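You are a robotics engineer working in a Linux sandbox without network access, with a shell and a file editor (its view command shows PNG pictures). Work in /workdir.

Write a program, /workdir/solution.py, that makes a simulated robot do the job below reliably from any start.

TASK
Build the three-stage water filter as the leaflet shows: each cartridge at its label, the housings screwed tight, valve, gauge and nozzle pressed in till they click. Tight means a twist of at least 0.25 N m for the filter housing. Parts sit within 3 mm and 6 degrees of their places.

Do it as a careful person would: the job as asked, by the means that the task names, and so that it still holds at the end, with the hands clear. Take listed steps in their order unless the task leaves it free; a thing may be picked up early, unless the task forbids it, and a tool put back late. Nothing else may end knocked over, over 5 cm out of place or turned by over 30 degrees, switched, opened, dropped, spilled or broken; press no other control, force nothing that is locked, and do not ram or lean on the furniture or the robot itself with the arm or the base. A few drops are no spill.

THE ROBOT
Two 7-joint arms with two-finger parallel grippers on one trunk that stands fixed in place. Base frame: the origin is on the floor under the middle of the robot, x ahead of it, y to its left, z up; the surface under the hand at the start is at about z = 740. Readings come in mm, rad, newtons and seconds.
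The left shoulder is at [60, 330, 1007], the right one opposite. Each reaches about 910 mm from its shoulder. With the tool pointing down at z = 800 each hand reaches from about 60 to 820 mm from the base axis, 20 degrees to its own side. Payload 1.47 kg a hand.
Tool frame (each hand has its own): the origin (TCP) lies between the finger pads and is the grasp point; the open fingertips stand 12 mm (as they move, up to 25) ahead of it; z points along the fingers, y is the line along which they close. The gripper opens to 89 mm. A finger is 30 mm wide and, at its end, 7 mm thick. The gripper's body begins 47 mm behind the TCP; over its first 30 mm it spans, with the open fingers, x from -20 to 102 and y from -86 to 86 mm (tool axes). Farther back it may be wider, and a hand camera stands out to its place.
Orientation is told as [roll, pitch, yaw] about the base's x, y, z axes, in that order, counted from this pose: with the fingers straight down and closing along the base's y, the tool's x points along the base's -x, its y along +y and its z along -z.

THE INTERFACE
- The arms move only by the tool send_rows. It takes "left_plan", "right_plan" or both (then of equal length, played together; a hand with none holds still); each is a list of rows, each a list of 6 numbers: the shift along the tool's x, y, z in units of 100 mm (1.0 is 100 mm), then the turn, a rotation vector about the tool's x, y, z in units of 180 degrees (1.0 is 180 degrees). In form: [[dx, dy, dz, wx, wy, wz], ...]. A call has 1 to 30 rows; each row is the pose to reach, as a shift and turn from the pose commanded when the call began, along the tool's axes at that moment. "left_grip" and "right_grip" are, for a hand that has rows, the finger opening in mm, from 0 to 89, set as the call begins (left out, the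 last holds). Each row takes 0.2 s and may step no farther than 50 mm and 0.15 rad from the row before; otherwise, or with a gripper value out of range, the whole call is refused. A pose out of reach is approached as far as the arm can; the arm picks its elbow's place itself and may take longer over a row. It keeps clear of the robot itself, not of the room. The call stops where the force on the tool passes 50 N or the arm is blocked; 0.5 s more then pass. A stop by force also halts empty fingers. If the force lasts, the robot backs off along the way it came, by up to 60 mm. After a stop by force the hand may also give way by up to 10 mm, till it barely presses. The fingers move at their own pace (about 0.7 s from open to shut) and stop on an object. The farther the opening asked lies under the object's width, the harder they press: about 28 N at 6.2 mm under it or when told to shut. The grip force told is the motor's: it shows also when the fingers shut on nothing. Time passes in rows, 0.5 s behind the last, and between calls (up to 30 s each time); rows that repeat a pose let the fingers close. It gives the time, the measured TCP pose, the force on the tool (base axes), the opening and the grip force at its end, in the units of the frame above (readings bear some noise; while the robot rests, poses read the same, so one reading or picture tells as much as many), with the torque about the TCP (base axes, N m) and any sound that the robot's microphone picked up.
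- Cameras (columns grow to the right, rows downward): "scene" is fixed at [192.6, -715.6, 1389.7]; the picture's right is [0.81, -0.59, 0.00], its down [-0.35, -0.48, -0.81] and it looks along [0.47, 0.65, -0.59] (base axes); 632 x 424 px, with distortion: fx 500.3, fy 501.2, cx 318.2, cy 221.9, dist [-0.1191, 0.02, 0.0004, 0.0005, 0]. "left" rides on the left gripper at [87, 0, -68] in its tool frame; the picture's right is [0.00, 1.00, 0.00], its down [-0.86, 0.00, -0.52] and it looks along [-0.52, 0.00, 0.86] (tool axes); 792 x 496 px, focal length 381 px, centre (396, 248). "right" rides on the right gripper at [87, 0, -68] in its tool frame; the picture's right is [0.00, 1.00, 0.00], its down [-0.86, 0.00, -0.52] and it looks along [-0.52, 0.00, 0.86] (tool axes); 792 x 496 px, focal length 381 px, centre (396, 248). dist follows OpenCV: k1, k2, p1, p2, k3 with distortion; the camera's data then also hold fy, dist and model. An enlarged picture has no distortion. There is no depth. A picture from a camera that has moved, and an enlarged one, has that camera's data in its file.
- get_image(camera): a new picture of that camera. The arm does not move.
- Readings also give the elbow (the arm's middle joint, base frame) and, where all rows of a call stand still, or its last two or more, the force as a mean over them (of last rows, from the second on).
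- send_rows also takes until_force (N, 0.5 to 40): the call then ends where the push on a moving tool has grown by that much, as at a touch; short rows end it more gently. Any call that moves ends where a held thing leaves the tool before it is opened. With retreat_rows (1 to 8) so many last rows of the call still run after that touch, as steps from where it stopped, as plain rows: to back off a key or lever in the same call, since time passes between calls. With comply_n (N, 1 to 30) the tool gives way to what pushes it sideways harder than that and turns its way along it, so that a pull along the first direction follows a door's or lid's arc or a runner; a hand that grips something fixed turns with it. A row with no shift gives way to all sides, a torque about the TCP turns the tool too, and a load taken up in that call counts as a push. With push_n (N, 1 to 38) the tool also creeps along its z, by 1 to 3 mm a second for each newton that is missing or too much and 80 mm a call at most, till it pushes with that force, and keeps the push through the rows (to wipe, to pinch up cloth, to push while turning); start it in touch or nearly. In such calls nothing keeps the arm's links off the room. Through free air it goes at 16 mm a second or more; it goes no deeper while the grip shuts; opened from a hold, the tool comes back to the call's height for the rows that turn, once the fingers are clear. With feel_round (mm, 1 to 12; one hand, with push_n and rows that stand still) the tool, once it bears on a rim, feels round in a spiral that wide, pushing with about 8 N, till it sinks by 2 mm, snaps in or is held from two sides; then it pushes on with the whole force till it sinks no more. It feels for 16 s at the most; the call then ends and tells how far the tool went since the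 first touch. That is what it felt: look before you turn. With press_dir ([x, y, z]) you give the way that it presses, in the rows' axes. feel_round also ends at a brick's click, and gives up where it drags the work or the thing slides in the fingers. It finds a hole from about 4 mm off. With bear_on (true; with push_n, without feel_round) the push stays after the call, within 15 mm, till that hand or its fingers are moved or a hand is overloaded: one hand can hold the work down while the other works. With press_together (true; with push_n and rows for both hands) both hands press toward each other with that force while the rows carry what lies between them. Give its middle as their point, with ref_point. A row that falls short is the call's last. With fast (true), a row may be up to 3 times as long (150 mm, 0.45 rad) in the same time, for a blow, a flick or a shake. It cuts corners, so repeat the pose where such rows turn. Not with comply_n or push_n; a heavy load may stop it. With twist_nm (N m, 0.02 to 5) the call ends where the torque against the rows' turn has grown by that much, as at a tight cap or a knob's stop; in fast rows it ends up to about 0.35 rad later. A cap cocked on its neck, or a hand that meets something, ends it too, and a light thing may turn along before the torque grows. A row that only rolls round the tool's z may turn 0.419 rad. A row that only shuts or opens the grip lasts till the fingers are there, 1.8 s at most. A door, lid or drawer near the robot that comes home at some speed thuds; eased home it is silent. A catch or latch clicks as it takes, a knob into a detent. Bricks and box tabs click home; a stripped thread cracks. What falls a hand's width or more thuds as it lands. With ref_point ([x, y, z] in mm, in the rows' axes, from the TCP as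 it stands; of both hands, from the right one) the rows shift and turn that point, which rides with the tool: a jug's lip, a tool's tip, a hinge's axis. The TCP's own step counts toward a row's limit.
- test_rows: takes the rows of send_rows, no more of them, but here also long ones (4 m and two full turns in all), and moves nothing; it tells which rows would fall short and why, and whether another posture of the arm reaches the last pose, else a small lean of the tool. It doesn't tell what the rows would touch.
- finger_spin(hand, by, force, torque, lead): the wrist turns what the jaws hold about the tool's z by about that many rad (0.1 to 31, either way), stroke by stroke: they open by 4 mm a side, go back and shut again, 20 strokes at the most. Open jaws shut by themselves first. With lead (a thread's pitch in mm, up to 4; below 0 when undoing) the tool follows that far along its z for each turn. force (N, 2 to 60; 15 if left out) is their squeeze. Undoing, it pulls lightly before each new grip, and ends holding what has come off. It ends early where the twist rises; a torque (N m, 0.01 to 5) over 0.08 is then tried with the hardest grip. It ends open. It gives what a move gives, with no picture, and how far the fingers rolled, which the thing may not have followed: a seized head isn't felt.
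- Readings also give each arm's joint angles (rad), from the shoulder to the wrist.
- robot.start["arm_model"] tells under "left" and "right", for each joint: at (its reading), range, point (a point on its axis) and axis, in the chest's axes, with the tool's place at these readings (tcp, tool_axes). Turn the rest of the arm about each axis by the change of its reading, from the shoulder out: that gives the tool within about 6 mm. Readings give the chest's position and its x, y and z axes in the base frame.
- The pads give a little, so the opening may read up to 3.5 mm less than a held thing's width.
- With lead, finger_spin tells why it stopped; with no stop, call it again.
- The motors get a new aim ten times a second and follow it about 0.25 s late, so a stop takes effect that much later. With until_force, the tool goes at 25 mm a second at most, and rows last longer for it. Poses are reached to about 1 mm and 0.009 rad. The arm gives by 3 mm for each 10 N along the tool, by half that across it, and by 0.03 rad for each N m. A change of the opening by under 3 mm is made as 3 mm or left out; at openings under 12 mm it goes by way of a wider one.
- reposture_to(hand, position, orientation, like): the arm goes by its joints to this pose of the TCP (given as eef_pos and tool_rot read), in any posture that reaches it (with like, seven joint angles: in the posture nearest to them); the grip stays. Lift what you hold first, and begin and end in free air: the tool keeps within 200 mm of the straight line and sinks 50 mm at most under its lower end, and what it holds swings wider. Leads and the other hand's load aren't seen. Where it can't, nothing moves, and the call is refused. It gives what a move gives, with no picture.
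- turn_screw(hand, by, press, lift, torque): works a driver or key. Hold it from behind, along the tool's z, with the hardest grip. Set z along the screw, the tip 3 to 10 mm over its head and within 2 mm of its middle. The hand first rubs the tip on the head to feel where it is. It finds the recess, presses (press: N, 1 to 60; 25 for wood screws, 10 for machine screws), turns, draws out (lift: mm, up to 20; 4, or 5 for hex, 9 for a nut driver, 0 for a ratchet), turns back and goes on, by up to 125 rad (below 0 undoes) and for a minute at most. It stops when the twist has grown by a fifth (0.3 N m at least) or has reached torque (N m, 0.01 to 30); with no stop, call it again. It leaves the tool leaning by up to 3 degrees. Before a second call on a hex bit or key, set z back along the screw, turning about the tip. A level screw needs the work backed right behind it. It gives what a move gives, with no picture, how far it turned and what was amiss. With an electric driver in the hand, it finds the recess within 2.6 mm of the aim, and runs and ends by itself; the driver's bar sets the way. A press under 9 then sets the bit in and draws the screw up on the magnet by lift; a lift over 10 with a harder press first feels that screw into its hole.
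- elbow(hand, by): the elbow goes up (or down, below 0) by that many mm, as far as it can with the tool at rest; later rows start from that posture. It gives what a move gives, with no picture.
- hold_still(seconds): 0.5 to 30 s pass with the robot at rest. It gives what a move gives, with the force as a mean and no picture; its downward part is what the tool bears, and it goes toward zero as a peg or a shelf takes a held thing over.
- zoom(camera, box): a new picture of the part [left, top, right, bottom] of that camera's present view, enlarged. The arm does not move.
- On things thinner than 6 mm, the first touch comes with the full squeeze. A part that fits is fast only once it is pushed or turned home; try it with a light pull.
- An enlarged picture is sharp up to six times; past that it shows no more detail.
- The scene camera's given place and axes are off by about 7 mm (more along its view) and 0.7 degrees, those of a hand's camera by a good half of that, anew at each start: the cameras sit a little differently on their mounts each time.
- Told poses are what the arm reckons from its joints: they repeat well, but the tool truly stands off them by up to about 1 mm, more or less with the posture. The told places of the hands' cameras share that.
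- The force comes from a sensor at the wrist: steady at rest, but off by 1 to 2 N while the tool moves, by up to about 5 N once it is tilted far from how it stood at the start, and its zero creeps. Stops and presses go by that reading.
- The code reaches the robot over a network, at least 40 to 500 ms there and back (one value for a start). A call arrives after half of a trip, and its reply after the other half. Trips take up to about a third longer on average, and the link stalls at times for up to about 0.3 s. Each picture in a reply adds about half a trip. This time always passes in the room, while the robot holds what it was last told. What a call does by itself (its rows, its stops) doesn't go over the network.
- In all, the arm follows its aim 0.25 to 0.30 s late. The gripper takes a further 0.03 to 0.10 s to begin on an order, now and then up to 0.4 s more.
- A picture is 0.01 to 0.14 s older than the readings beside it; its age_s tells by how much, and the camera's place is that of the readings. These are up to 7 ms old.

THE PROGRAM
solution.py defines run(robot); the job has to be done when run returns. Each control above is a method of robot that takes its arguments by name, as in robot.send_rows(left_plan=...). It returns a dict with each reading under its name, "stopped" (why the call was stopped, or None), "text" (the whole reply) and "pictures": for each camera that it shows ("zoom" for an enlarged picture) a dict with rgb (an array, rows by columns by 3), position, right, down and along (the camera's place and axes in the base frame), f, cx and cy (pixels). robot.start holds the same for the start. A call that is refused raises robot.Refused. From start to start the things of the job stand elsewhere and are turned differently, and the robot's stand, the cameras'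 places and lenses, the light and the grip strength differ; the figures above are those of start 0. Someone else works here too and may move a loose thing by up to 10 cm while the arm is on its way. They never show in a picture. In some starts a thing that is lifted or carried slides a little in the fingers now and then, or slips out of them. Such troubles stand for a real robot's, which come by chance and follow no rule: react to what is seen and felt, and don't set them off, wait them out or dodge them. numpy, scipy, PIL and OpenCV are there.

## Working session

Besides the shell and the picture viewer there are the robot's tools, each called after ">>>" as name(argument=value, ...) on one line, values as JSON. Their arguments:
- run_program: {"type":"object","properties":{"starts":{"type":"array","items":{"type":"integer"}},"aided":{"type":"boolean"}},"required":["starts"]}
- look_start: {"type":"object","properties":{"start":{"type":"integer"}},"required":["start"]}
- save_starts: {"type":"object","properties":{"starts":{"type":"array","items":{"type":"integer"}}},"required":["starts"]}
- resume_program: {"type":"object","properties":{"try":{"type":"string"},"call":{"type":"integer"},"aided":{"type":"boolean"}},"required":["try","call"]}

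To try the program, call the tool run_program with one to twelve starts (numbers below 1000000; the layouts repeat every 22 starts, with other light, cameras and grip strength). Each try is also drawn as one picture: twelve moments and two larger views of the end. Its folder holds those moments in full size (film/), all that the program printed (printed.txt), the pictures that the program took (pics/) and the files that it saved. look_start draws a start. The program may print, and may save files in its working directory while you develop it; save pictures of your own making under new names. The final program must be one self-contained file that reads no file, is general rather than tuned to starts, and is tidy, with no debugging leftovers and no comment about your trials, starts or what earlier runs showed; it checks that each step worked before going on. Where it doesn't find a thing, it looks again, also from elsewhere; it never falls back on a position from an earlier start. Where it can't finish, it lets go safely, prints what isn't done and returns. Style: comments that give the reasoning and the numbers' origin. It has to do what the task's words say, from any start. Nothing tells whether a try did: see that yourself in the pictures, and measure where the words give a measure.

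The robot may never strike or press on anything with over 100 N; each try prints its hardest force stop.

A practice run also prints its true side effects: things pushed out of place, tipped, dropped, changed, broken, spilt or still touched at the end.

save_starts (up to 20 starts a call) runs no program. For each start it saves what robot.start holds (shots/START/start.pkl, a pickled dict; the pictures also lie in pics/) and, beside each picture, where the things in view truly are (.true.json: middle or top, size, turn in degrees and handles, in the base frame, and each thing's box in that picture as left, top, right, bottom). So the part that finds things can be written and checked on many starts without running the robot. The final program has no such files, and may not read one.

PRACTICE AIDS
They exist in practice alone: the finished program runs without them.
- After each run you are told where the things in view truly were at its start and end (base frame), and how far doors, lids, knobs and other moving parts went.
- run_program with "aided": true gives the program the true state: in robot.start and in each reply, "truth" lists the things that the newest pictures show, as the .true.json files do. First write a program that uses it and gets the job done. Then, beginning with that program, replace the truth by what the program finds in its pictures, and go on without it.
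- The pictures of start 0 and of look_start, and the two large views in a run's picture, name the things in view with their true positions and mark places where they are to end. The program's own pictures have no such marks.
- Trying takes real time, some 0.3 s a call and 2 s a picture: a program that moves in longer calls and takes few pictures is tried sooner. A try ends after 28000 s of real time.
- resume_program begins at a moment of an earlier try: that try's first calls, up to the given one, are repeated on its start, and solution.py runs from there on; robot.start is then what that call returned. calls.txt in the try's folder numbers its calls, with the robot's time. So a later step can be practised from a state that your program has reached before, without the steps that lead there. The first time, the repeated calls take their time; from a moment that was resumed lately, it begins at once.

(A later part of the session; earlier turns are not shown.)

```bash
cd /workdir && cat src/p3_kin.py src/p4_vision.py
```

```text
# ---------------------------------------------------------------------------
# The arms: kinematics, and the commands of the robot in base-frame poses.
# ---------------------------------------------------------------------------

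TOOL_DOWN = np.diag([-1.0, 1.0, -1.0])  # the tool's axes where roll, pitch and yaw read zero
JOINT_RESERVE = 0.1    # plans stay this far from the joints' ends, to leave room for corrections
LEAST_EASE = 0.1       # reached with the elbow some 10 mm short of its full stretch
WRIST_BEND = (-1.2, 2.3)  # joint 6: beyond these the hand folds onto the forearm
WILLING = np.array([1, 1, 0.3, 1, 0.6, 1, 1])  # joint 3 swings the elbow aside, so it is spared


def axis_turns(axis, angles):
    """Rotation matrices about one axis, by Rodrigues' formula."""
    x, y, z = axis
    k = np.array([[0, -z, y], [z, 0, -x], [-y, x, 0]])
    return np.eye(3) + np.sin(angles)[:, None, None] * k + (1 - np.cos(angles))[:, None, None] * (k @ k)


class Chain:
    """The kinematics of one arm, for many postures at once."""

    def __init__(self, model, chest):
        self.zero, self.limits = np.array(model["at"]), np.array(model["range"])
        self.points = apply(chest, model["point"])
        self.axes = unit(np.array(model["axis"]) @ chest[:3, :3].T)
        self.tool = chest @ pose(Rotation.from_matrix(np.array(model["tool_axes"]).T).as_matrix(), model["tcp"])
        self.shoulder = self.points[0]

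    def forward(self, joints):
        """The tool's poses, and a point on and the direction of each joint's axis."""
        joints = np.atleast_2d(joints)
        frames = np.tile(np.eye(4), (len(joints), 1, 1))
        points, axes = [], []
        for i, (point, axis) in enumerate(zip(self.points, self.axes)):
            points.append(frames[:, :3, :3] @ point + frames[:, :3, 3])
            axes.append(frames[:, :3, :3] @ axis)
            frames[:, :3, :3] = frames[:, :3, :3] @ axis_turns(axis, joints[:, i] - self.zero[i])
            frames[:, :3, 3] = points[-1] - frames[:, :3, :3] @ point
        return frames @ self.tool, np.stack(points, 1), np.stack(axes, 1)

    def slopes(self, joints):
        """The tool's poses and how each joint moves it; 300 mm weigh as much as one radian."""
        tools, points, axes = self.forward(joints)
        return tools, np.concatenate([np.cross(axes, tools[:, None, :3, 3] - points) / 300, axes], 2)

    def solve(self, targets, seeds=None):
        """Postures for tool poses, and which of them are fit for use."""
        targets = np.reshape(targets, (-1, 4, 4))
        joints = self.first_guess(targets) if seeds is None else np.array(np.broadcast_to(seeds, (len(targets), 7)))
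        busy = np.arange(len(targets))
        for _ in range(30):
            tools, slopes = self.slopes(joints[busy])
            error = np.hstack([(targets[busy, :3, 3] - tools[:, :3, 3]) / 300, Rotation.from_matrix(
                targets[busy, :3, :3] @ tools[:, :3, :3].transpose(0, 2, 1)).as_rotvec()])
            far = np.linalg.norm(error, axis=1) > 1e-3
            busy = busy[far]
            if not len(busy):
                break
            slopes = slopes[far] * WILLING[:, None]
            step = WILLING * np.linalg.solve(slopes @ slopes.transpose(0, 2, 1) + 1e-3 * np.eye(7),
                                             slopes @ error[far, :, None])[..., 0]
            joints[busy] += step / np.maximum(1, np.abs(step).max(1, keepdims=True) / 0.4)
            joints[busy, 3] = np.maximum(joints[busy, 3], 0.4)
        if seeds is None:
            joints[:, 6] = wrap(joints[:, 6])
        good = ((joints > self.limits[:, 0] + JOINT_RESERVE) & (joints < self.limits[:, 1] - JOINT_RESERVE)).all(1)
        good &= (joints[:, 5] > WRIST_BEND[0]) & (joints[:, 5] < WRIST_BEND[1])
        good &= self.ease(joints) > LEAST_EASE
        good[busy] = False
        return joints, good

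    def first_guess(self, targets):
        """The elbow straight above the line from shoulder to wrist, far from the table."""
        wrist = targets[:, :3, 3] - 250 * targets[:, :3, 2] - self.shoulder
        joints = np.tile([0, 0.3, 0, 1.5, 0, 1.2, 0], (len(targets), 1)).astype(float)
        joints[:, 0] = np.arctan2(wrist[:, 1], wrist[:, 0]) * self.axes[0, 2]
        # The last joint only rolls the tool, so it is set at once and not searched for.
        tools, _, axes = self.forward(joints)
        joints[:, 6] = np.arctan2((np.cross(tools[:, :3, 0], targets[:, :3, 0]) * axes[:, 6]).sum(1),
                                  (tools[:, :3, 0] * targets[:, :3, 0]).sum(1))
        return joints

    def can_roll(self, joints, angle):
        """Whether the last joint has the range to turn a hanging tool so far about the vertical."""
        rolled = joints[6] + angle * self.forward(joints)[2][0, 6, 2]
        return self.limits[6, 0] + JOINT_RESERVE < rolled < self.limits[6, 1] - JOINT_RESERVE

    def ease(self, joints):
        """How readily the tool moves in its hardest direction: zero in a singular posture."""
        return np.linalg.svd(self.slopes(joints)[1], compute_uv=False)[:, -1]

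# ---------------------------------------------------------------------------
# Seeing. Colours suggest where a thing may be; its model's edges, matched with
# the edges in the pictures, then say whether and exactly where it is there.
# ---------------------------------------------------------------------------

FAINT = 5.0  # grey levels per pixel: an edge this steep counts half; the grain makes about 1.5
TRIALS = np.random.default_rng(0).normal(size=(2500, 6)) * (np.arange(2500) > 0)[:, None]
USUAL_CAST = np.float32((1.03, 1, 0.91))  # of the table under the room's warm light
CELL = 4.0   # mm, of the plan of the table on which colours are gathered


def ramp(values, zero, one):
    return np.clip((values - zero) / (one - zero), 0, 1)


def twist(x):
    return shift(*x[:3]) @ turn(*x[3:])


class View:
    """One picture of a hand's camera."""

    def __init__(self, picture, arm):
        self.arm, self.tool, self.opening = arm, arm.pose, round(arm.opening)
        axes = np.column_stack([picture[name] for name in ("right", "down", "along")])
        self.told = pose(Rotation.from_matrix(axes).as_matrix(), picture["position"])
        self.focal, self.centre = picture["f"], np.array([picture["cx"], picture["cy"]]) - 0.5
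        rgb = cv2.GaussianBlur(picture["rgb"].astype(np.float32), (0, 0), 0.8)
        # Most of what is not strongly coloured is the grey table, which gives light and colour cast away.
        rgb /= USUAL_CAST
        some = rgb[::4, ::4].reshape(-1, 3)
        plain = some[(some.min(1) > 0.78 * some.max(1)) & (some.max(1) > 70)]
        rgb /= np.median(plain, axis=0) if len(plain) > 300 else 130
        self.size = rgb.shape[1::-1]
        self.colours = self.sort_colours(rgb)
        grey = rgb.mean(2, keepdims=True)
        vivid = 75 * (grey + 1.5 * (rgb - grey))  # edges between colours are trusted more than those of shadows
        self.slopes = [cv2.Sobel(vivid, -1, *order, scale=1 / 8) for order in ((1, 0), (0, 1))]
        self.align()

    @staticmethod
    def sort_colours(rgb):
        """How well each pixel passes for each colour. The table is (1, 1, 1); the bounds are
        those between which the parts stay from deep shade to glare."""
        light = rgb.mean(2)
        warm, cold = ((rgb[..., i] - rgb[..., 1]) / (3 * light + 0.1) for i in (0, 2))
        hue, depth = np.degrees(np.arctan2(cold, warm)), np.hypot(warm, cold)
        plain = ramp(depth, 0.09, 0.05)
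        contrast = cv2.morphologyEx(light, cv2.MORPH_GRADIENT, np.ones((5, 5)))
        streaks = cv2.dilate(cv2.morphologyEx(light, cv2.MORPH_TOPHAT, np.ones((11, 11))), np.ones((3, 3)))

        def hues(low, high, least):
            return ramp(hue, low - 7, low) * ramp(hue, high + 7, high) * ramp(depth, least / 2, least)

        colours = {"blue": hues(95, 145, 0.11), "red": hues(-15, 12, 0.13), "orange": hues(-50, -24, 0.2),
                   "wood": hues(-64, -32, 0.07) * ramp(depth, 0.26, 0.19), "brass": hues(-78, -55, 0.18),
                   "white": plain * ramp(light, 1.1, 1.35), "dark": plain * ramp(light, 0.85, 0.6),
                   "busy": plain * ramp(contrast, 0.15, 0.45), "gleam": plain * ramp(streaks, 0.1, 0.35),
                   "pink": ramp(warm, 0, 0.15), "table": ramp(depth, 0.07, 0.04) * ramp(light, 0.3, 0.5)}
        return {name: (255 * share).astype(np.uint8) for name, share in colours.items()}

    def align(self):
        """Takes on the camera's mounting as it is known now."""
        self.frame = self.told @ self.arm.mounting
        self.back, self.eye = inverse(self.frame), self.frame[:3, 3]
        self.free = 1 - self.outline(fingers(self.opening), self.tool, 4)

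    def project(self, points):
        local = apply(self.back, points)
        return self.centre + self.focal * local[..., :2] / np.maximum(local[..., 2:], 1), local[..., 2]

    def outline(self, solids, where, margin):
        """The pixels that solids cover, and `margin` pixels round them."""
        mask = np.zeros(self.size[::-1], np.uint8)
        for solid in solids:
            pixels, depth = self.project(apply(where, solid.edges(apply(inverse(where), self.eye), 6)[0]))
            if (depth > 10).sum() > 2:
                cv2.fillConvexPoly(mask, cv2.convexHull(pixels[depth > 10].round().astype(np.int32)), 1)
        return cv2.dilate(mask, np.ones((2 * margin + 1,) * 2))

    def sample(self, image, pixels):
        pixels = np.float32(pixels).reshape(len(pixels), -1, 2)
        return cv2.remap(image, pixels, None, cv2.INTER_LINEAR)

    def sees(self, points, things=()):
        pixels, depth = self.project(points)
        seen = (depth > 20) & (pixels > 4).all(1) & (pixels < np.array(self.size) - 5).all(1)
        seen[seen] = self.free[tuple(pixels[seen, ::-1].round().astype(int).T)] > 0
        for thing in things:
            seen[seen] = ~thing.hides(points[seen], self.eye)
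        return seen

    def on_plan(self, image, height, corner, cells):
        """An image of this view as it falls on a level plane, in cells from `corner` on."""
        lens = np.array([[self.focal, 0, self.centre[0]], [0, self.focal, self.centre[1]], [0, 0, 1]])
        plane = np.array([[CELL, 0, corner[0]], [0, CELL, corner[1]], [0, 0, height], [0, 0, 1]])
        return cv2.warpPerspective(image, lens @ self.back[:3] @ plane, tuple(cells),
                                   flags=cv2.WARP_INVERSE_MAP | cv2.INTER_LINEAR)


class Edges:
    """A thing's visible edges in one view, and what the picture shows across each of their points."""

    def __init__(self, thing, view, others):
        self.view = view
        pixel = np.linalg.norm(thing.middle - view.eye) / view.focal
        step = max(1.5, thing.kind.radius / 40, 3 * pixel)
        points, tangents = visible_edges(thing.kind.solids, apply(inverse(thing.pose), view.eye), step)
        points = apply(thing.pose, points)
        seen = view.sees(points, others)
        self.points, tangents = points[seen], tangents[seen] @ thing.pose[:3, :3].T
        self.pixels, depth = view.project(self.points)
        motion = (view.focal * view.back[:2, :3] - (self.pixels - view.centre)[..., None] * view.back[2, :3])
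        motion /= depth[:, None, None]
        self.normals = unit((motion @ tangents[..., None])[..., 0])[:, ::-1] * (1, -1)
        self.pixels_per_mm = (self.normals[:, None] @ motion)[:, 0]

    def slopes(self, frame):
        """By how many pixels each point moves across its edge with a twist in the given frame."""
        linear = self.pixels_per_mm @ frame[:3, :3]
        return np.hstack([linear, np.cross(apply(inverse(frame), self.points), linear)])

    def crests(self, reach):
        """For each point and each pixel up to `reach` across its edge: how clear an edge runs
        there alongside it (0 to 1), and its exact distance."""
        offsets = np.arange(-reach - 1, reach + 2)
        if not len(self.points):
            return np.zeros((2, 0, 2 * reach + 1))
        spots = self.pixels[:, None] + offsets[:, None] * self.normals[:, None]
        gx, gy = (self.view.sample(image, spots) for image in self.view.slopes)
        nx, ny = self.normals.T[..., None, None]
        across = np.linalg.norm(gx * nx + gy * ny, axis=2)
        steep = np.maximum(across - 2 * np.linalg.norm(gx * ny - gy * nx, axis=2), 0)[:, 1:-1]
        before, here, after = across[:, :-2], across[:, 1:-1], across[:, 2:]
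        clear = ((here >= before) & (here > after)) * steep ** 2 / (steep ** 2 + FAINT ** 2)
        return clear, offsets[1:-1] + np.clip((after - before) / np.maximum(4 * here - 2 * (before + after), 1e-6), -0.5, 0.5)

    def nearest(self, reach):
        """The distance to the best edge within `reach` of each point, and its weight."""
        clear, distance = self.crests(reach)
        best = (clear * np.exp(-0.5 * (distance / (0.6 * reach)) ** 2)).argmax(1)[:, None]
        return np.take_along_axis(distance, best, 1)[:, 0], np.take_along_axis(clear, best, 1)[:, 0]


def best_views(thing, views, others, count=3):
    """The views that show a thing largest."""
    some = thing.skin[::len(thing.kind.skin) // 30]
    worth = [view.sees(some, others).mean() / np.linalg.norm(thing.middle - view.eye) for view in views]
    return [views[i] for i in np.argsort(worth)[::-1][:count] if worth[i] > 0.3 * max(worth)]


def robust_step(slopes, distances, weights, so_far, scale):
    """A least-squares step, in units of the prior's spread, that ignores stray edges. As the
    errors of neighbouring points go together, each counts as if it were 2 pixels unsure."""
    step = np.zeros(len(so_far))
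    for _ in range(5):
        weighted = slopes.T * weights / (1 + ((distances - slopes @ step) / scale) ** 2) / 2 ** 2
        step = np.linalg.solve(weighted @ slopes + np.eye(len(step)), weighted @ distances - so_far)
    return step


def colour_shares(thing, views, others, frame=np.eye(4), twists=np.zeros((1, 6))):
    """How much of its telling colours a thing would show after each of some small twists."""
    shares = []
    for colour, points in thing.kind.marks(thing.pose).items():
        seen = [view.sees(points, others if colour in thing.kind.spots else [thing, *others]) for view in views]
        if np.sum(seen) > 5:
            local = apply(inverse(frame), points)
            moved = apply(frame, local + twists[:, None, :3] + np.cross(twists[:, None, 3:], local))
            shares.append(np.hstack([view.sample(view.colours[colour], view.project(moved[:, some])[0])
                                     for view, some in zip(views, seen) if some.any()]).mean(1) / 255)
    return np.mean(shares, 0) if shares else np.full(len(twists), 0.1)


def weigh(kind, edges, colours):
    """One figure from the two kinds of evidence. Chrome mirrors the table, so its outline says less
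    than its gleam."""
    trust = 0.4 if "gleam" in kind.spots else 1
    return np.maximum(edges, 0) ** trust * colours ** (1.5 - trust)


def fit(thing, views, others, doubt, frame=None, rough=False):
    """Moves a thing's pose onto its edges and colours in the views. `doubt` is the spread of the
    pose so far, as a twist in `frame` (if left out: the base's axes, at the thing's middle)."""
    frame = shift(*thing.middle) if frame is None else frame
    start, doubt, total = inverse(frame) @ thing.pose, np.array(doubt, float), np.zeros(6)
    others = [other for other in others if other is not thing]
    # First all points vote on many trial poses: that is not misled by highlights and stripes.
    for share, reach in ((1, 0),) if rough else ((1, 0), (0.35, 0), (0, 3), (0, 2)):
        edges = [Edges(thing, view, others) for view in views]
        if sum(len(e.points) for e in edges) < 10:
            return
        centre = frame @ shift(*total[:3] * doubt[:3])
        slopes = np.vstack([e.slopes(centre) for e in edges]) * doubt
        if share:
            blur = share * np.percentile(np.linalg.norm(slopes, axis=1), 80)
            reach = int(min(2.5 * blur, 50)) + 2
            clear = np.vstack([e.crests(reach)[0] for e in edges])
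            width = max(1.5, 0.3 * blur)
            votes = grey_dilation(clear, structure=-(np.arange(-int(width), int(width) + 1)[None] / (width + 1)) ** 2)
            trials = share * TRIALS[:700 if rough else None] * (doubt > 0)
            few = slice(None, None, len(slopes) // 250 + 1)
            places = np.clip(np.rint(slopes[few] @ trials.T).astype(int) + reach, 0, 2 * reach)
            tally = weigh(thing.kind, np.take_along_axis(votes[few], places, 1).mean(0),
                          colour_shares(thing, views, others, centre, trials * doubt) + 0.05)
            total = total + trials[(tally * (1 - 0.008 * ((total + trials) ** 2).sum(1))).argmax()]
        else:
            distances, weights = (np.concatenate(part) for part in zip(*(e.nearest(reach) for e in edges)))
            total = total + robust_step(slopes, distances, weights, total, reach / 3)
        thing.pose = frame @ twist(total * doubt) @ start


def support(thing, views, others):
    """For each point on a thing's edges that is in sight, how well the views bear it out (0 to 1)."""
    others = [other for other in others if other is not thing]
    found = [Edges(thing, view, others).nearest(3) for view in views]
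    return np.array([share for distances, weights in found for share in weights * ramp(np.abs(distances), 2.5, 1)])


def edge_share(thing, views, others):
    shares = support(thing, views, others)
    return shares.mean() if len(shares) > 15 else 0.0


def merit(thing, views, others):
    """How well the views bear a thing out, from 0 to 1."""
    others = [other for other in others if other is not thing]
    return weigh(thing.kind, edge_share(thing, views, others), colour_shares(thing, views, others)[0])


def dial_turn(gauge, views):
    """By how much a gauge is turned from its pose so far. Its red needle rests on the dial's zero.
    The needle is thinner than a pixel's blur, so it only tinges the white."""
    angles = np.radians(np.arange(360))
    needle = np.array([(r, 0, 44) for r in range(4, 13)]) @ axis_turns(UP, angles + NEEDLE).transpose(0, 2, 1)
    tinge = sum(view.sample(view.colours["pink"], view.project(apply(gauge.pose, needle))[0]).mean(1) for view in views)
    peak = np.maximum(tinge - (tinge.max() + np.median(tinge)) / 2, 0)
    return np.angle(peak @ np.exp(1j * angles))


def calibrate(arms, manifold, views):
    """Finds how the hands' cameras really sit, from views of the manifold from several sides.
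    The priors are the 4 mm and 0.4 degrees by which their mountings are said to be off."""
    doubt = np.array([(4, 4, 4, 0.007, 0.007, 0.007)] * len(arms) + [(10, 10, 0, 0, 0, 0.03)])
    total, frame = np.zeros(doubt.size), manifold.pose
    for reach in (16, 12, 8, 6, 4, 3, 2, 2):
        edges = [Edges(manifold, view, ()) for view in views]
        slopes = np.vstack([np.hstack([-e.slopes(e.view.frame) * (e.view.arm is arm) for arm in arms]
                                      + [e.slopes(manifold.pose)]) for e in edges])
        distances, weights = (np.concatenate(part) for part in zip(*(e.nearest(reach) for e in edges)))
        total += robust_step(slopes * doubt.ravel(), distances, weights, total, reach / 3)
        twists = total.reshape(-1, 6) * doubt
        manifold.pose = frame @ twist(twists[-1])
        for arm, error in zip(arms, twists):
            arm.mounting = twist(error)
        for view in views:
            view.align()


class Plan:
    """The colours that several views show over a part of the table, seen from above."""

    def __init__(self, views, known, low, high):
        self.views, self.known = views, known
        self.corner = np.array(low, float)
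        self.cells = np.ceil((np.array(high) - low) / CELL).astype(int)
        self.pictures, self.levels = {}, {}

    def unexplained(self, view, colour):
        """The pixels of a colour, leaving out those that known things account for."""
        if (view, colour) not in self.pictures:
            counts = view.free.copy()
            for thing in self.known:
                solids = [s for s in thing.kind.solids if s.colour == colour or colour in ("busy", "gleam") and s.colour != "wood"
                          or thing.kind in (LEAFLET, RING) and colour != "wood"]
                if solids:
                    counts &= 1 - view.outline(solids, thing.pose, 3)
            self.pictures[view, colour] = np.dstack([view.colours[colour] * counts / np.float32(255), counts])
        return self.pictures[view, colour]

    def share(self, colour, height):
        """For each cell, the share of the views that show a colour at that height above it."""
        level = 8 * round(height / 8)
        if (colour, level) not in self.levels:
            both = sum(view.on_plan(self.unexplained(view, colour), level, self.corner, self.cells) for view in self.views)
            self.levels[colour, level] = both[..., 0] / (both[..., 1] + 0.3)
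        return self.levels[colour, level]

    def table(self):
        """The outline of the table's top, the largest grey patch, less a rim of 40 mm."""
        grey = cv2.morphologyEx(np.uint8(self.share("table", TABLE) > 0.55), cv2.MORPH_OPEN, np.ones((7, 7)))
        patch = max(cv2.findContours(grey, cv2.RETR_EXTERNAL, cv2.CHAIN_APPROX_SIMPLE)[0], key=cv2.contourArea)
        top = cv2.erode(cv2.fillConvexPoly(0 * grey, cv2.convexHull(patch), 1), np.ones((21, 21)), borderValue=0)
        return np.float32(cv2.convexHull(cv2.findNonZero(top))[:, 0] * CELL + self.corner)

    def suspects(self, kind, rest, period, table):
        """Poses in one kind of rest at which a thing's colours show, the likeliest first."""
        allowed = np.zeros(self.cells[::-1], np.uint8)
        cv2.fillConvexPoly(allowed, np.int32((table - self.corner) / CELL), 1)
        found, marks = [], kind.marks(shift(z=TABLE) @ rest)
        for yaw in np.arange(0, period - 0.01, rad(5 if kind.radius > 100 else 15)) if period else (0,):
            tally = allowed
            for colour, points in marks.items():
                points = apply(turn(z=yaw), points)
                tally = tally * sum(np.roll(self.share(colour, z), (-round(y / CELL), -round(x / CELL)), (0, 1))
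                                    for x, y, z in points) / len(points)
            rows, columns = np.nonzero((tally == cv2.dilate(tally, np.ones((7, 7)))) & (tally > 0.2 * tally.max()))
            found += [(tally[r, c], (c, r), yaw) for r, c in zip(rows, columns)]
        for _, cell, yaw in sorted(found, reverse=True)[:150]:
            yield shift(*self.corner + CELL * np.array(cell), TABLE) @ turn(z=yaw) @ rest

    def possible(self, thing, propped):
        """Whether a thing would have something to rest on, and not be inside another."""
        skin = thing.skin
        gaps = np.array([other.distance(skin) for other in self.known] + [skin[:, 2] - TABLE])
        resting = gaps[:-1].min() < 7 if propped else gaps.min() < 4
        return resting and (gaps < -2).mean(1).max() < 0.35 and (gaps[:-1] < 1).mean(1).max(initial=0) < 0.45

    def search(self, kind, table, fallen=False):
        """The best match for a kind of thing that is not one of the known things, and its merit.
        A thing that may have fallen is also looked for on top of the others, and leaning on them."""
        holder, seats = SEATS.get(kind, (None, ()))
        seated = self.best(kind, [([thing.pose @ seat for thing in self.known if thing.kind is holder for seat in seats], 0)])
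        if seated[0] > 0.2:
            return seated
        level = self.best(kind, [(self.suspects(kind, rest, period, table), period) for rest, period in kind.rests])
        level = level if level[0] > seated[0] else seated
        if not fallen or level[0] > 0.5 or not kind.propped:
            return level
        propped = self.best(kind, [(self.suspects(kind, rest, 2 * math.pi, table), 1) for rest in kind.propped], True)
        return propped if propped[0] > level[0] + 0.05 else level

    def best(self, kind, groups, propped=False):
        tried = []
        for poses, period in groups:
            turning = (0.03 if kind.radius > 100 else 0.12) * bool(period)
            doubt = np.array((5, 5, 4 * propped, 0.12 * propped, 0.12 * propped, turning))
            things = (thing for thing in (Thing(kind, where) for where in poses) if self.possible(thing, propped))
            for thing in itertools.islice(things, 16 if period and not propped else 8):
                views = best_views(thing, self.views, self.known, 2 + propped)
                fit(thing, views, self.known, doubt, rough=True)
                tried.append((merit(thing, views, self.known), thing, doubt))
        best = 0, None
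        for _, thing, doubt in sorted(tried, key=lambda entry: -entry[0])[:5]:
            views = best_views(thing, self.views, self.known, 4)
            fit(thing, views, self.known, doubt * (0.8 if propped else 0.45))
            if self.possible(thing, propped):
                best = max(best, (merit(thing, views, self.known), thing), key=lambda pair: pair[0])
        return best
```

```bash
cd /workdir && cat dev/shim.py dev/build.py dev/lg.sh dev/t10.py; ls runs | tail -20
```

```text
# ======================= development shim =======================
import pickle, time, sys, traceback
np.set_printoptions(precision=1, suppress=True, linewidth=200)
KINDS = {k.name: k for k in [MANIFOLD, *STOCK]}
class Dev:
    calls = 0; pics = []; job = None; truth = {}; pending = None; t = 0; depth = 0
def log(*a): print('  ' * Dev.depth + ' '.join(str(x) for x in a))
def snap():
    return [(t.kind.name, t.pose.copy(), t.fitted) for t in Dev.job.things]
def flush():
    if Dev.pending is not None:
        Dev.pending['after'] = snap(); Dev.pending = None
def err(thing):
    T = Dev.truth.get(thing.kind.name) or []
    if not T: return ''
    c = min(T, key=lambda x: np.linalg.norm(np.array(x['centre']) - thing.middle))
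    return f"err {thing.middle - np.array(c['centre'])} tilt {math.degrees(tilt_of(thing.pose)):.0f}/{c['tilt']} yaw {math.degrees(yaw_of(thing.pose)):.0f}/{c['yaw']}"
class Proxy:
    def __init__(s, r):
        s._r = r; s.Refused = r.Refused; s.start = dict(r.start)
    def __getattr__(s, name):
        def f(**kw):
            flush()
            try: rep = getattr(s._r, name)(**kw)
            except s._r.Refused as e:
                Dev.calls += 1; log('#', Dev.calls, name, 'REFUSED', str(e)[:200]); raise
            Dev.calls += 1; Dev.t = rep.get('time', Dev.t)
            h = kw.get('hand') or kw.get('camera') or ('left' if 'left_plan' in kw else 'right')
            if name == 'get_image':
                Dev.truth = {}
                for t in rep.get('truth') or []: Dev.truth.setdefault(t['name'], []).append(t)
                a = [a for a in Dev.job.arms if a.name == h][0]; p = dict(rep['pictures'][h]); p['rgb'] = cv2.imencode('.png', p['rgb'])[1]
                Dev.pending = dict(call=Dev.calls, pic=p, arm=h, pose=a.pose.copy(), opening=a.opening, mounting=a.mounting.copy(), before=snap(), truth=rep.get('truth'), where=sys._getframe(2).f_code.co_name, load=a.load and Dev.job.things.index(a.load))
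                Dev.pics.append(Dev.pending); log('#', Dev.calls, 'picture', len(Dev.pics) - 1, h, Dev.pending['where'])
            else:
                opt = {k: (round(v, 2) if isinstance(v, float) else v) for k, v in kw.items() if k not in ('left_plan', 'right_plan', 'hand', 'position', 'orientation', 'like', 'press_dir')}
                extra = [l for l in rep['text'].split('\n') if l and not l.startswith(('stops so', 'left_', 'right_', 'chest', 'time', 'left joints', 'right joints', 'stopped'))]
                log('#', Dev.calls, f'{Dev.t:.0f}s', h[0].upper(), name[:4], len(kw.get(h + '_plan', '')) or '', opt or '', np.array(rep[h + '_eef_pos']), 'F', np.array(rep[h + '_wrist_force']), 'Tz', rep[h + '_ft_torque'][2], 'w', rep[h + '_grip_width'], (rep['stopped'] or '')[:230], extra or '')
            return rep
        return f
def traced(cls, name, say):
    old = cls.__dict__[name]; static = isinstance(old, staticmethod); old = old.__func__ if static else old
    def new(*a, **k):
        log('>', name, *[x.kind.name for x in a if isinstance(x, (Thing, Place))]); Dev.depth += 1
        try: r = old(*a, **k)
        finally: Dev.depth -= 1
        if say: log('<', name, say(r, *a))
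        return r
    setattr(cls, name, staticmethod(new) if static else new)
def lean_of(T): return round(math.degrees(math.acos(min(1, -T[2, 2]))))
def mv(m): return m and f'{m.pick.arm.name} lean {lean_of(m.pick.tool)}/{lean_of(m.put.tool)} cost {m.cost:.1f} w {m.grip.width:.0f} s {math.degrees(m.grip.swing):.0f} o {m.pick.opening:.0f} back {m.pick.back}/{m.put.back}'
traced(Hands, 'come_to', lambda r, s, t, p: f'{mv(r)} {err(t)}')
traced(Hands, 'cock', lambda r, s, t, *a: f'off {t.middle - s.peg_under(t) if s.peg_under(t) is not None else None} {err(t)}')
traced(Hands, 'measure_load', lambda r, s, a, v, *x: f'{a.load.pose[:3,3]} share {edge_share(a.load,[v],s.things) or 0:.2f} {err(a.load)}')
traced(Job, 'mouth', lambda r, s, p, v: f'{r[0] - p.frame[:3,3]}')
traced(Job, 'see_in_place', lambda r, s, t, p, v, h: f'merit {merit(t,[v],s.things):.2f} {err(t)}')
traced(Bench, 'take_stock', lambda r, s, *a: f'missing {[k.name for k in s.missing()]}')
traced(Hands, 'set_fingers_on', lambda r, *a: f'{r[1] - TABLE:.1f}')
traced(Job, 'inspect', lambda r, s, p: f'foot {p.thing.pose[2,3]:.1f} {err(p.thing)}')
traced(Arm, 'press', None)
for c, n in ((Job, 'insert'), (Job, 'lower'), (Job, 'tighten'), (Job, 'seat'), (Job, 'recover'), (Hands, 'set_down'), (Hands, 'take'), (Job, 'prepare'), (Job, 'make_room'), (Hands, 'slide'), (Job, 'feel_in_place')): traced(c, n, None)
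_gone = Bench.gone
def gone(s, thing, views, *a):
    before = thing.middle; r = _gone(s, thing, views, *a); d = np.linalg.norm(thing.middle - before)
    if r or d > 1.5: log('gone?', thing.kind.name, r, f'moved {d:.1f}', err(thing))
    return r
Bench.gone = gone
def save_state(j, tag):
    st = dict(things=snap(), table=j.table, mount=[a.mounting for a in j.arms], model=j.arms[0].robot.start['arm_model'], call=Dev.calls,
              places=[(p.kind.name, p.frame, p.entry, p.rest, p.home, j.things.index(p.thing) if p.thing in j.things else None, p.done) for p in j.places])
    pickle.dump(st, open(f'state{Dev.calls}.pkl', 'wb')); print(f'== {tag} call {Dev.calls} t {Dev.t:.0f} cpu {time.process_time():.0f}')
_persist = Job.persist
def persist(s, step, *a):
    if a and isinstance(a[0], Place) and a[0].done: return
    if s.places: save_state(s, ''.join(f' {s.places.index(p)} {p.kind.name}' for p in a if isinstance(p, Place)))
    if a and isinstance(a[0], Place) and s.places.index(a[0]) >= UNTIL: raise KeyboardInterrupt
    return _persist(s, step, *a)
Job.persist = persist
_init = Job.__init__
def init(s, robot):
    _init(s, robot); Dev.job = s
    if RESUME:
        st = pickle.load(open(RESUME, 'rb')); Dev.calls = st['call']
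        for k, p, f in st['things']: t = Thing(KINDS[k], p); t.fitted = f; s.things.append(t)
        s.manifold, s.table, s.room.cruise = s.things[0], st['table'], CRUISE
        for a, m in zip(s.arms, st['mount']): a.mounting = m
        for k, fr, e, r, h, i, d in st['places']:
            p = Place(KINDS[k], fr, e, r, h); p.thing, p.done = None if i is None else s.things[i], d; s.places.append(p)
        s.survey = lambda: None; s.lay_out = lambda v: None
        if s.places[3].done: s.prepare = lambda: None
Job.__init__ = init
_run = run
def run(robot):
    r = Proxy(robot)
    if RESUME: r.start['arm_model'] = pickle.load(open(RESUME, 'rb'))['model']
    out = sys.stdout; f = open('log.txt', 'w')
    class Tee:
        def write(s, x):
            f.write(x); f.flush()
            if x.startswith(('Trying', 'Giving', 'Not ', 'Traceback', 'END')): out.write(f'[{Dev.calls}] ' + x + '\n')
        def flush(s): pass
    sys.stdout = Tee()
    try: _run(r)
    except KeyboardInterrupt: pass
    except Exception: print(traceback.format_exc())
    finally:
        print(f'END calls {Dev.calls} t {Dev.t:.0f} cpu {time.process_time():.0f} pics {len(Dev.pics)}'); sys.stdout = out; flush(); pickle.dump(Dev.pics, open('pics.pkl', 'wb'))
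import sys,glob
a=dict(x.split('=') for x in sys.argv[1:] if '=' in x)
s=''.join(open(p).read() for p in sorted(glob.glob('/workdir/src/p*.py')))
if 'final' not in sys.argv:
    res=a.get('resume')
    if res and ':' in res:
        r,c=res.split(':'); res=glob.glob(f'/workdir/runs/{r}*/state{c}.pkl')[0]
    s+=f"\nRESUME={res!r}\nUNTIL={a.get('until',99)}\n"+open('/workdir/dev/shim.py').read()
    if 'exp' in a: s+=open(f"/workdir/dev/{a['exp']}.py").read()+"\nJob.build=experiment\n"
compile(s,'solution.py','exec'); open('/workdir/solution.py','w').write(s); print(len(s.split('\n')),'lines')
#!/bin/bash
# lg.sh run from to : compact log between call numbers
awk -v a=$2 -v b=$3 '{ if (match($0,/# [0-9]+ /)) n=substr($0,RSTART+2,RLENGTH-3)+0; if (n>=a && n<=b) print }' /workdir/runs/$1*/log.txt | sed -E "s/stopped in row [0-9]+ \((left|right) hand\): the force on the tool changed.*/TOUCH/; s/; the commanded pose.*//; s/'until_force'/u/; s/'(left|right)_grip'/g/; s/ +/ /g; s/ Tz -?0\.0[0-4]? / /" | grep -v -E "${4:-repo|pictures_from}" | cut -c1-260
exec(open('/workdir/dev/t6.py').read().split("if __name__")[0])
class Dry(Job):
    def __init__(s,n):
        super().__init__(R(n)); K,s.table,m=pickle.load(open(f'/workdir/data/w{n}.pkl','rb'))
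        s.things+=[Thing(KINDS[k],p) for k,p in K]; s.manifold=s.things[0]; s.manifold.fitted=True; s.room.cruise=CRUISE; s.out=f'{n}:'
    def take(s,t,plan):
        m=s.m=plan()
        if not m: raise Trouble('nomove')
        k=t.kind; s.out+=f' {k.name[0]}{k.name.split()[-1][0]}{m.pick.arm.name[0].upper()}{lean(m.pick.tool)}/{lean(m.put.tool)}({m.cost:.1f})'
        if k in (VALVE,GAUGE,NOZZLE): s.out+=f'w{m.grip.width:.0f}'+(f's{math.degrees(m.grip.swing):.0f}' if m.grip.swing else '')
        t.pose=m.put.tool@m.grip.held; return m.pick.arm
    def slide(s,t,plan):
        m=plan(); b=t.middle; t.pose=m.put.tool@m.grip.held; s.slid[t.kind]+=t.middle-b; s.out+=f' SLIDE {t.kind.name} {(t.middle-b).round()} {lean(m.pick.tool)}'
    def set_down(s,arm,goals): s.out+='>'
    def insert(s,arm,place): place.thing=s.m.thing; place.thing.fitted=True
    def tighten(s,place):
        t=place.thing; s.from_above(t,76,54); t.pose=raised(place.frame,place.home); s.from_above(t,t.kind.top+6,0)
    def seat(s,place):
        t=place.thing; e=np.clip(wrap(yaw_of(place.frame)-yaw_of(t.pose)),-2.4,2.4)
        s.from_above(t,*TOP_GRIPS[t.kind],e); t.pose=raised(place.frame,place.home)
        for e in (-.2,.2): s.from_above(t,*TOP_GRIPS[t.kind],e)
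        if t.kind is GAUGE: s.from_above(t,t.kind.top+6,26)
if __name__=='__main__':
  for n in map(int,sys.argv[1:]):
    t0=time.time(); j=Dry(n); j.lay_out([])
    for p in j.places:
        if p is j.places[3]:
            j.out+=' ['
            try: j.prepare()
            except Trouble as e: j.out+=f' !!{e}'
            j.out+=f' {time.time()-t0:.0f}s]'
        try: j.fill(p)
        except Trouble as e:
            j.out+=f' !!{p.kind.name}:{e}'; t=p.thing or [t for t in j.all_of(p.kind) if not t.fitted][0]; t.pose=raised(p.frame,p.home); t.fitted=True
    print(j.out,f'{time.time()-t0:.0f}s',flush=True)
031_start17
031_start18
031_start19
031_start20
031_start21
032_start0
033_start0
034_start0
035_start0
036_start0
037_start0
038_start0
039_start1
039_start2
040_start1
040_start2
041_start1
041_start2
042_start1
042_start2
```

```bash
cd /workdir && cat runs/042_start1/printed.txt | cut -c1-200; cat runs/042_start2/printed.txt | cut -c1-200; grep -n "cock" runs/042_start*/log.txt | cut -c1-200 | head -60
```

```text
[111] Trying again, as the fingers did not close on the seal ring.
[237] Trying again, as the fingers did not close on the seal ring.
[291] Trying again, as the fingers did not close on the seal ring.
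[716] Trying again, as stopped in row 1 (left hand): the force on the tool passed its limit at 50 N (the readings are from after the stop); the commanded pose is now the measured one.
[749] Trying again, as the left arm falls short of its goal.
[891] Trying again, as stopped in row 1 (right hand): the force on the tool passed its limit at 50 N (the readings are from after the stop); the commanded pose is now the measured one.
[932] END calls 932 t 2058 cpu 173 pics 156
[214] Trying again, as the outlet nozzle is held so that it can't be set down.
[215] Trying again, as the outlet nozzle is held so that it can't be set down.
[215] Trying again, as the outlet nozzle is held so that it can't be set down.
[215] Trying again, as the outlet nozzle is held so that it can't be set down.
[215] Trying again, as the outlet nozzle is held so that it can't be set down.
[215] Trying again, as the outlet nozzle is held so that it can't be set down.
[215] Trying again, as the outlet nozzle is held so that it can't be set down.
[215] Trying again, as the outlet nozzle is held so that it can't be set down.
[215] Giving up, as 8 attempts have failed. Not fitted: core tube, core tube, core tube, sediment cartridge, carbon cartridge, resin cartridge, filter housing, filter housing, filter housing, inlet va
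[215] END calls 215 t 494 cpu 137 pics 43
runs/042_start1/log.txt:100:  > cock seal ring
runs/042_start1/log.txt:109:    # 102 picture 33 left cock
runs/042_start1/log.txt:110:  < cock off [-0.1 -2.7 -0.1] err [ 0.9  0.8 -0.1] tilt 5/5 yaw 0/-90.0
runs/042_start1/log.txt:152:  > cock seal ring
runs/042_start1/log.txt:160:    # 136 picture 40 right cock
runs/042_start1/log.txt:162:  < cock off [ 0.3  4.4 -0.7] err [ 0.6  1.9 -0.7] tilt 6/7 yaw 0/-88.0
runs/042_start1/log.txt:211:  > cock seal ring
runs/042_start1/log.txt:219:    # 171 picture 46 right cock
runs/042_start1/log.txt:221:  < cock off [-0.1 -4.2 -0.7] err [ 0.9  1.7 -0.7] tilt 6/7 yaw 0/-87.0
runs/042_start1/log.txt:269:  > cock seal ring
runs/042_start1/log.txt:277:    # 207 picture 52 right cock
runs/042_start1/log.txt:279:  < cock off [-0.4  1.6 -1.1] err [ 0.7  1.4 -0.1] tilt 1/0 yaw -0/-100.0
runs/042_start1/log.txt:285:  > cock seal ring
runs/042_start1/log.txt:293:    # 218 picture 54 right cock
runs/042_start1/log.txt:295:  < cock off [-0.2  1.3 -1.2] err [ 1.4  0.7 -0.2] tilt 1/0 yaw -0/-101.0
runs/042_start1/log.txt:301:  > cock seal ring
runs/042_start1/log.txt:309:    # 229 picture 56 right cock
runs/042_start1/log.txt:311:  < cock off [ 0.   2.1 -1.3] err [ 0.7  1.2 -0.3] tilt 1/0 yaw -0/-103.0
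runs/042_start1/log.txt:346:  > cock seal ring
runs/042_start1/log.txt:354:    # 261 picture 63 right cock
runs/042_start1/log.txt:356:  < cock off [ 0.2  2.1 -1.2] err [ 1.3  0.9 -0.2] tilt 1/0 yaw -0/-106.0
runs/042_start1/log.txt:362:  > cock seal ring
runs/042_start1/log.txt:370:    # 272 picture 65 right cock
runs/042_start1/log.txt:372:  < cock off [ 0.1  1.5 -1.1] err [ 0.4  0.6 -0.1] tilt 1/0 yaw -0/-107.0
runs/042_start1/log.txt:378:  > cock seal ring
runs/042_start1/log.txt:386:    # 283 picture 67 right cock
runs/042_start1/log.txt:388:  < cock off [-0.   2.1 -1.2] err [ 0.4  1.2 -0.2] tilt 1/0 yaw -0/-109.0
runs/042_start1/log.txt:422:  > cock seal ring
runs/042_start1/log.txt:430:    # 315 picture 74 right cock
runs/042_start1/log.txt:432:  < cock off [ 0.8  2.9 -0.5] err [ 0.8  1.2 -0.5] tilt 5/5 yaw -0/-111.0
runs/042_start1/log.txt:442:  > cock seal ring
runs/042_start1/log.txt:450:    # 329 picture 76 right cock
runs/042_start1/log.txt:452:  < cock off [ 4.1  5.4 -0.6] err [ 0.2  0.3 -0.6] tilt 8/12 yaw -0/-115.0
runs/042_start2/log.txt:68:  > cock seal ring
runs/042_start2/log.txt:76:    # 69 picture 20 right cock
runs/042_start2/log.txt:77:  < cock off [-0.6 -4.8 -0.3] err [ 0.3  0.4 -0.3] tilt 7/7 yaw -0/-91.0
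runs/042_start2/log.txt:125:  > cock seal ring
runs/042_start2/log.txt:133:    # 105 picture 26 right cock
runs/042_start2/log.txt:135:  < cock off [ 0.   4.8 -0.5] err [ 1.2 -0.2 -0.5] tilt 7/7 yaw 0/-89.0
runs/042_start2/log.txt:184:  > cock seal ring
runs/042_start2/log.txt:192:    # 141 picture 32 right cock
runs/042_start2/log.txt:194:  < cock off [ 4.4 -1.1 -0.5] err [ 0.7 -0.8 -0.5] tilt 6/6 yaw -0/-89.0
```

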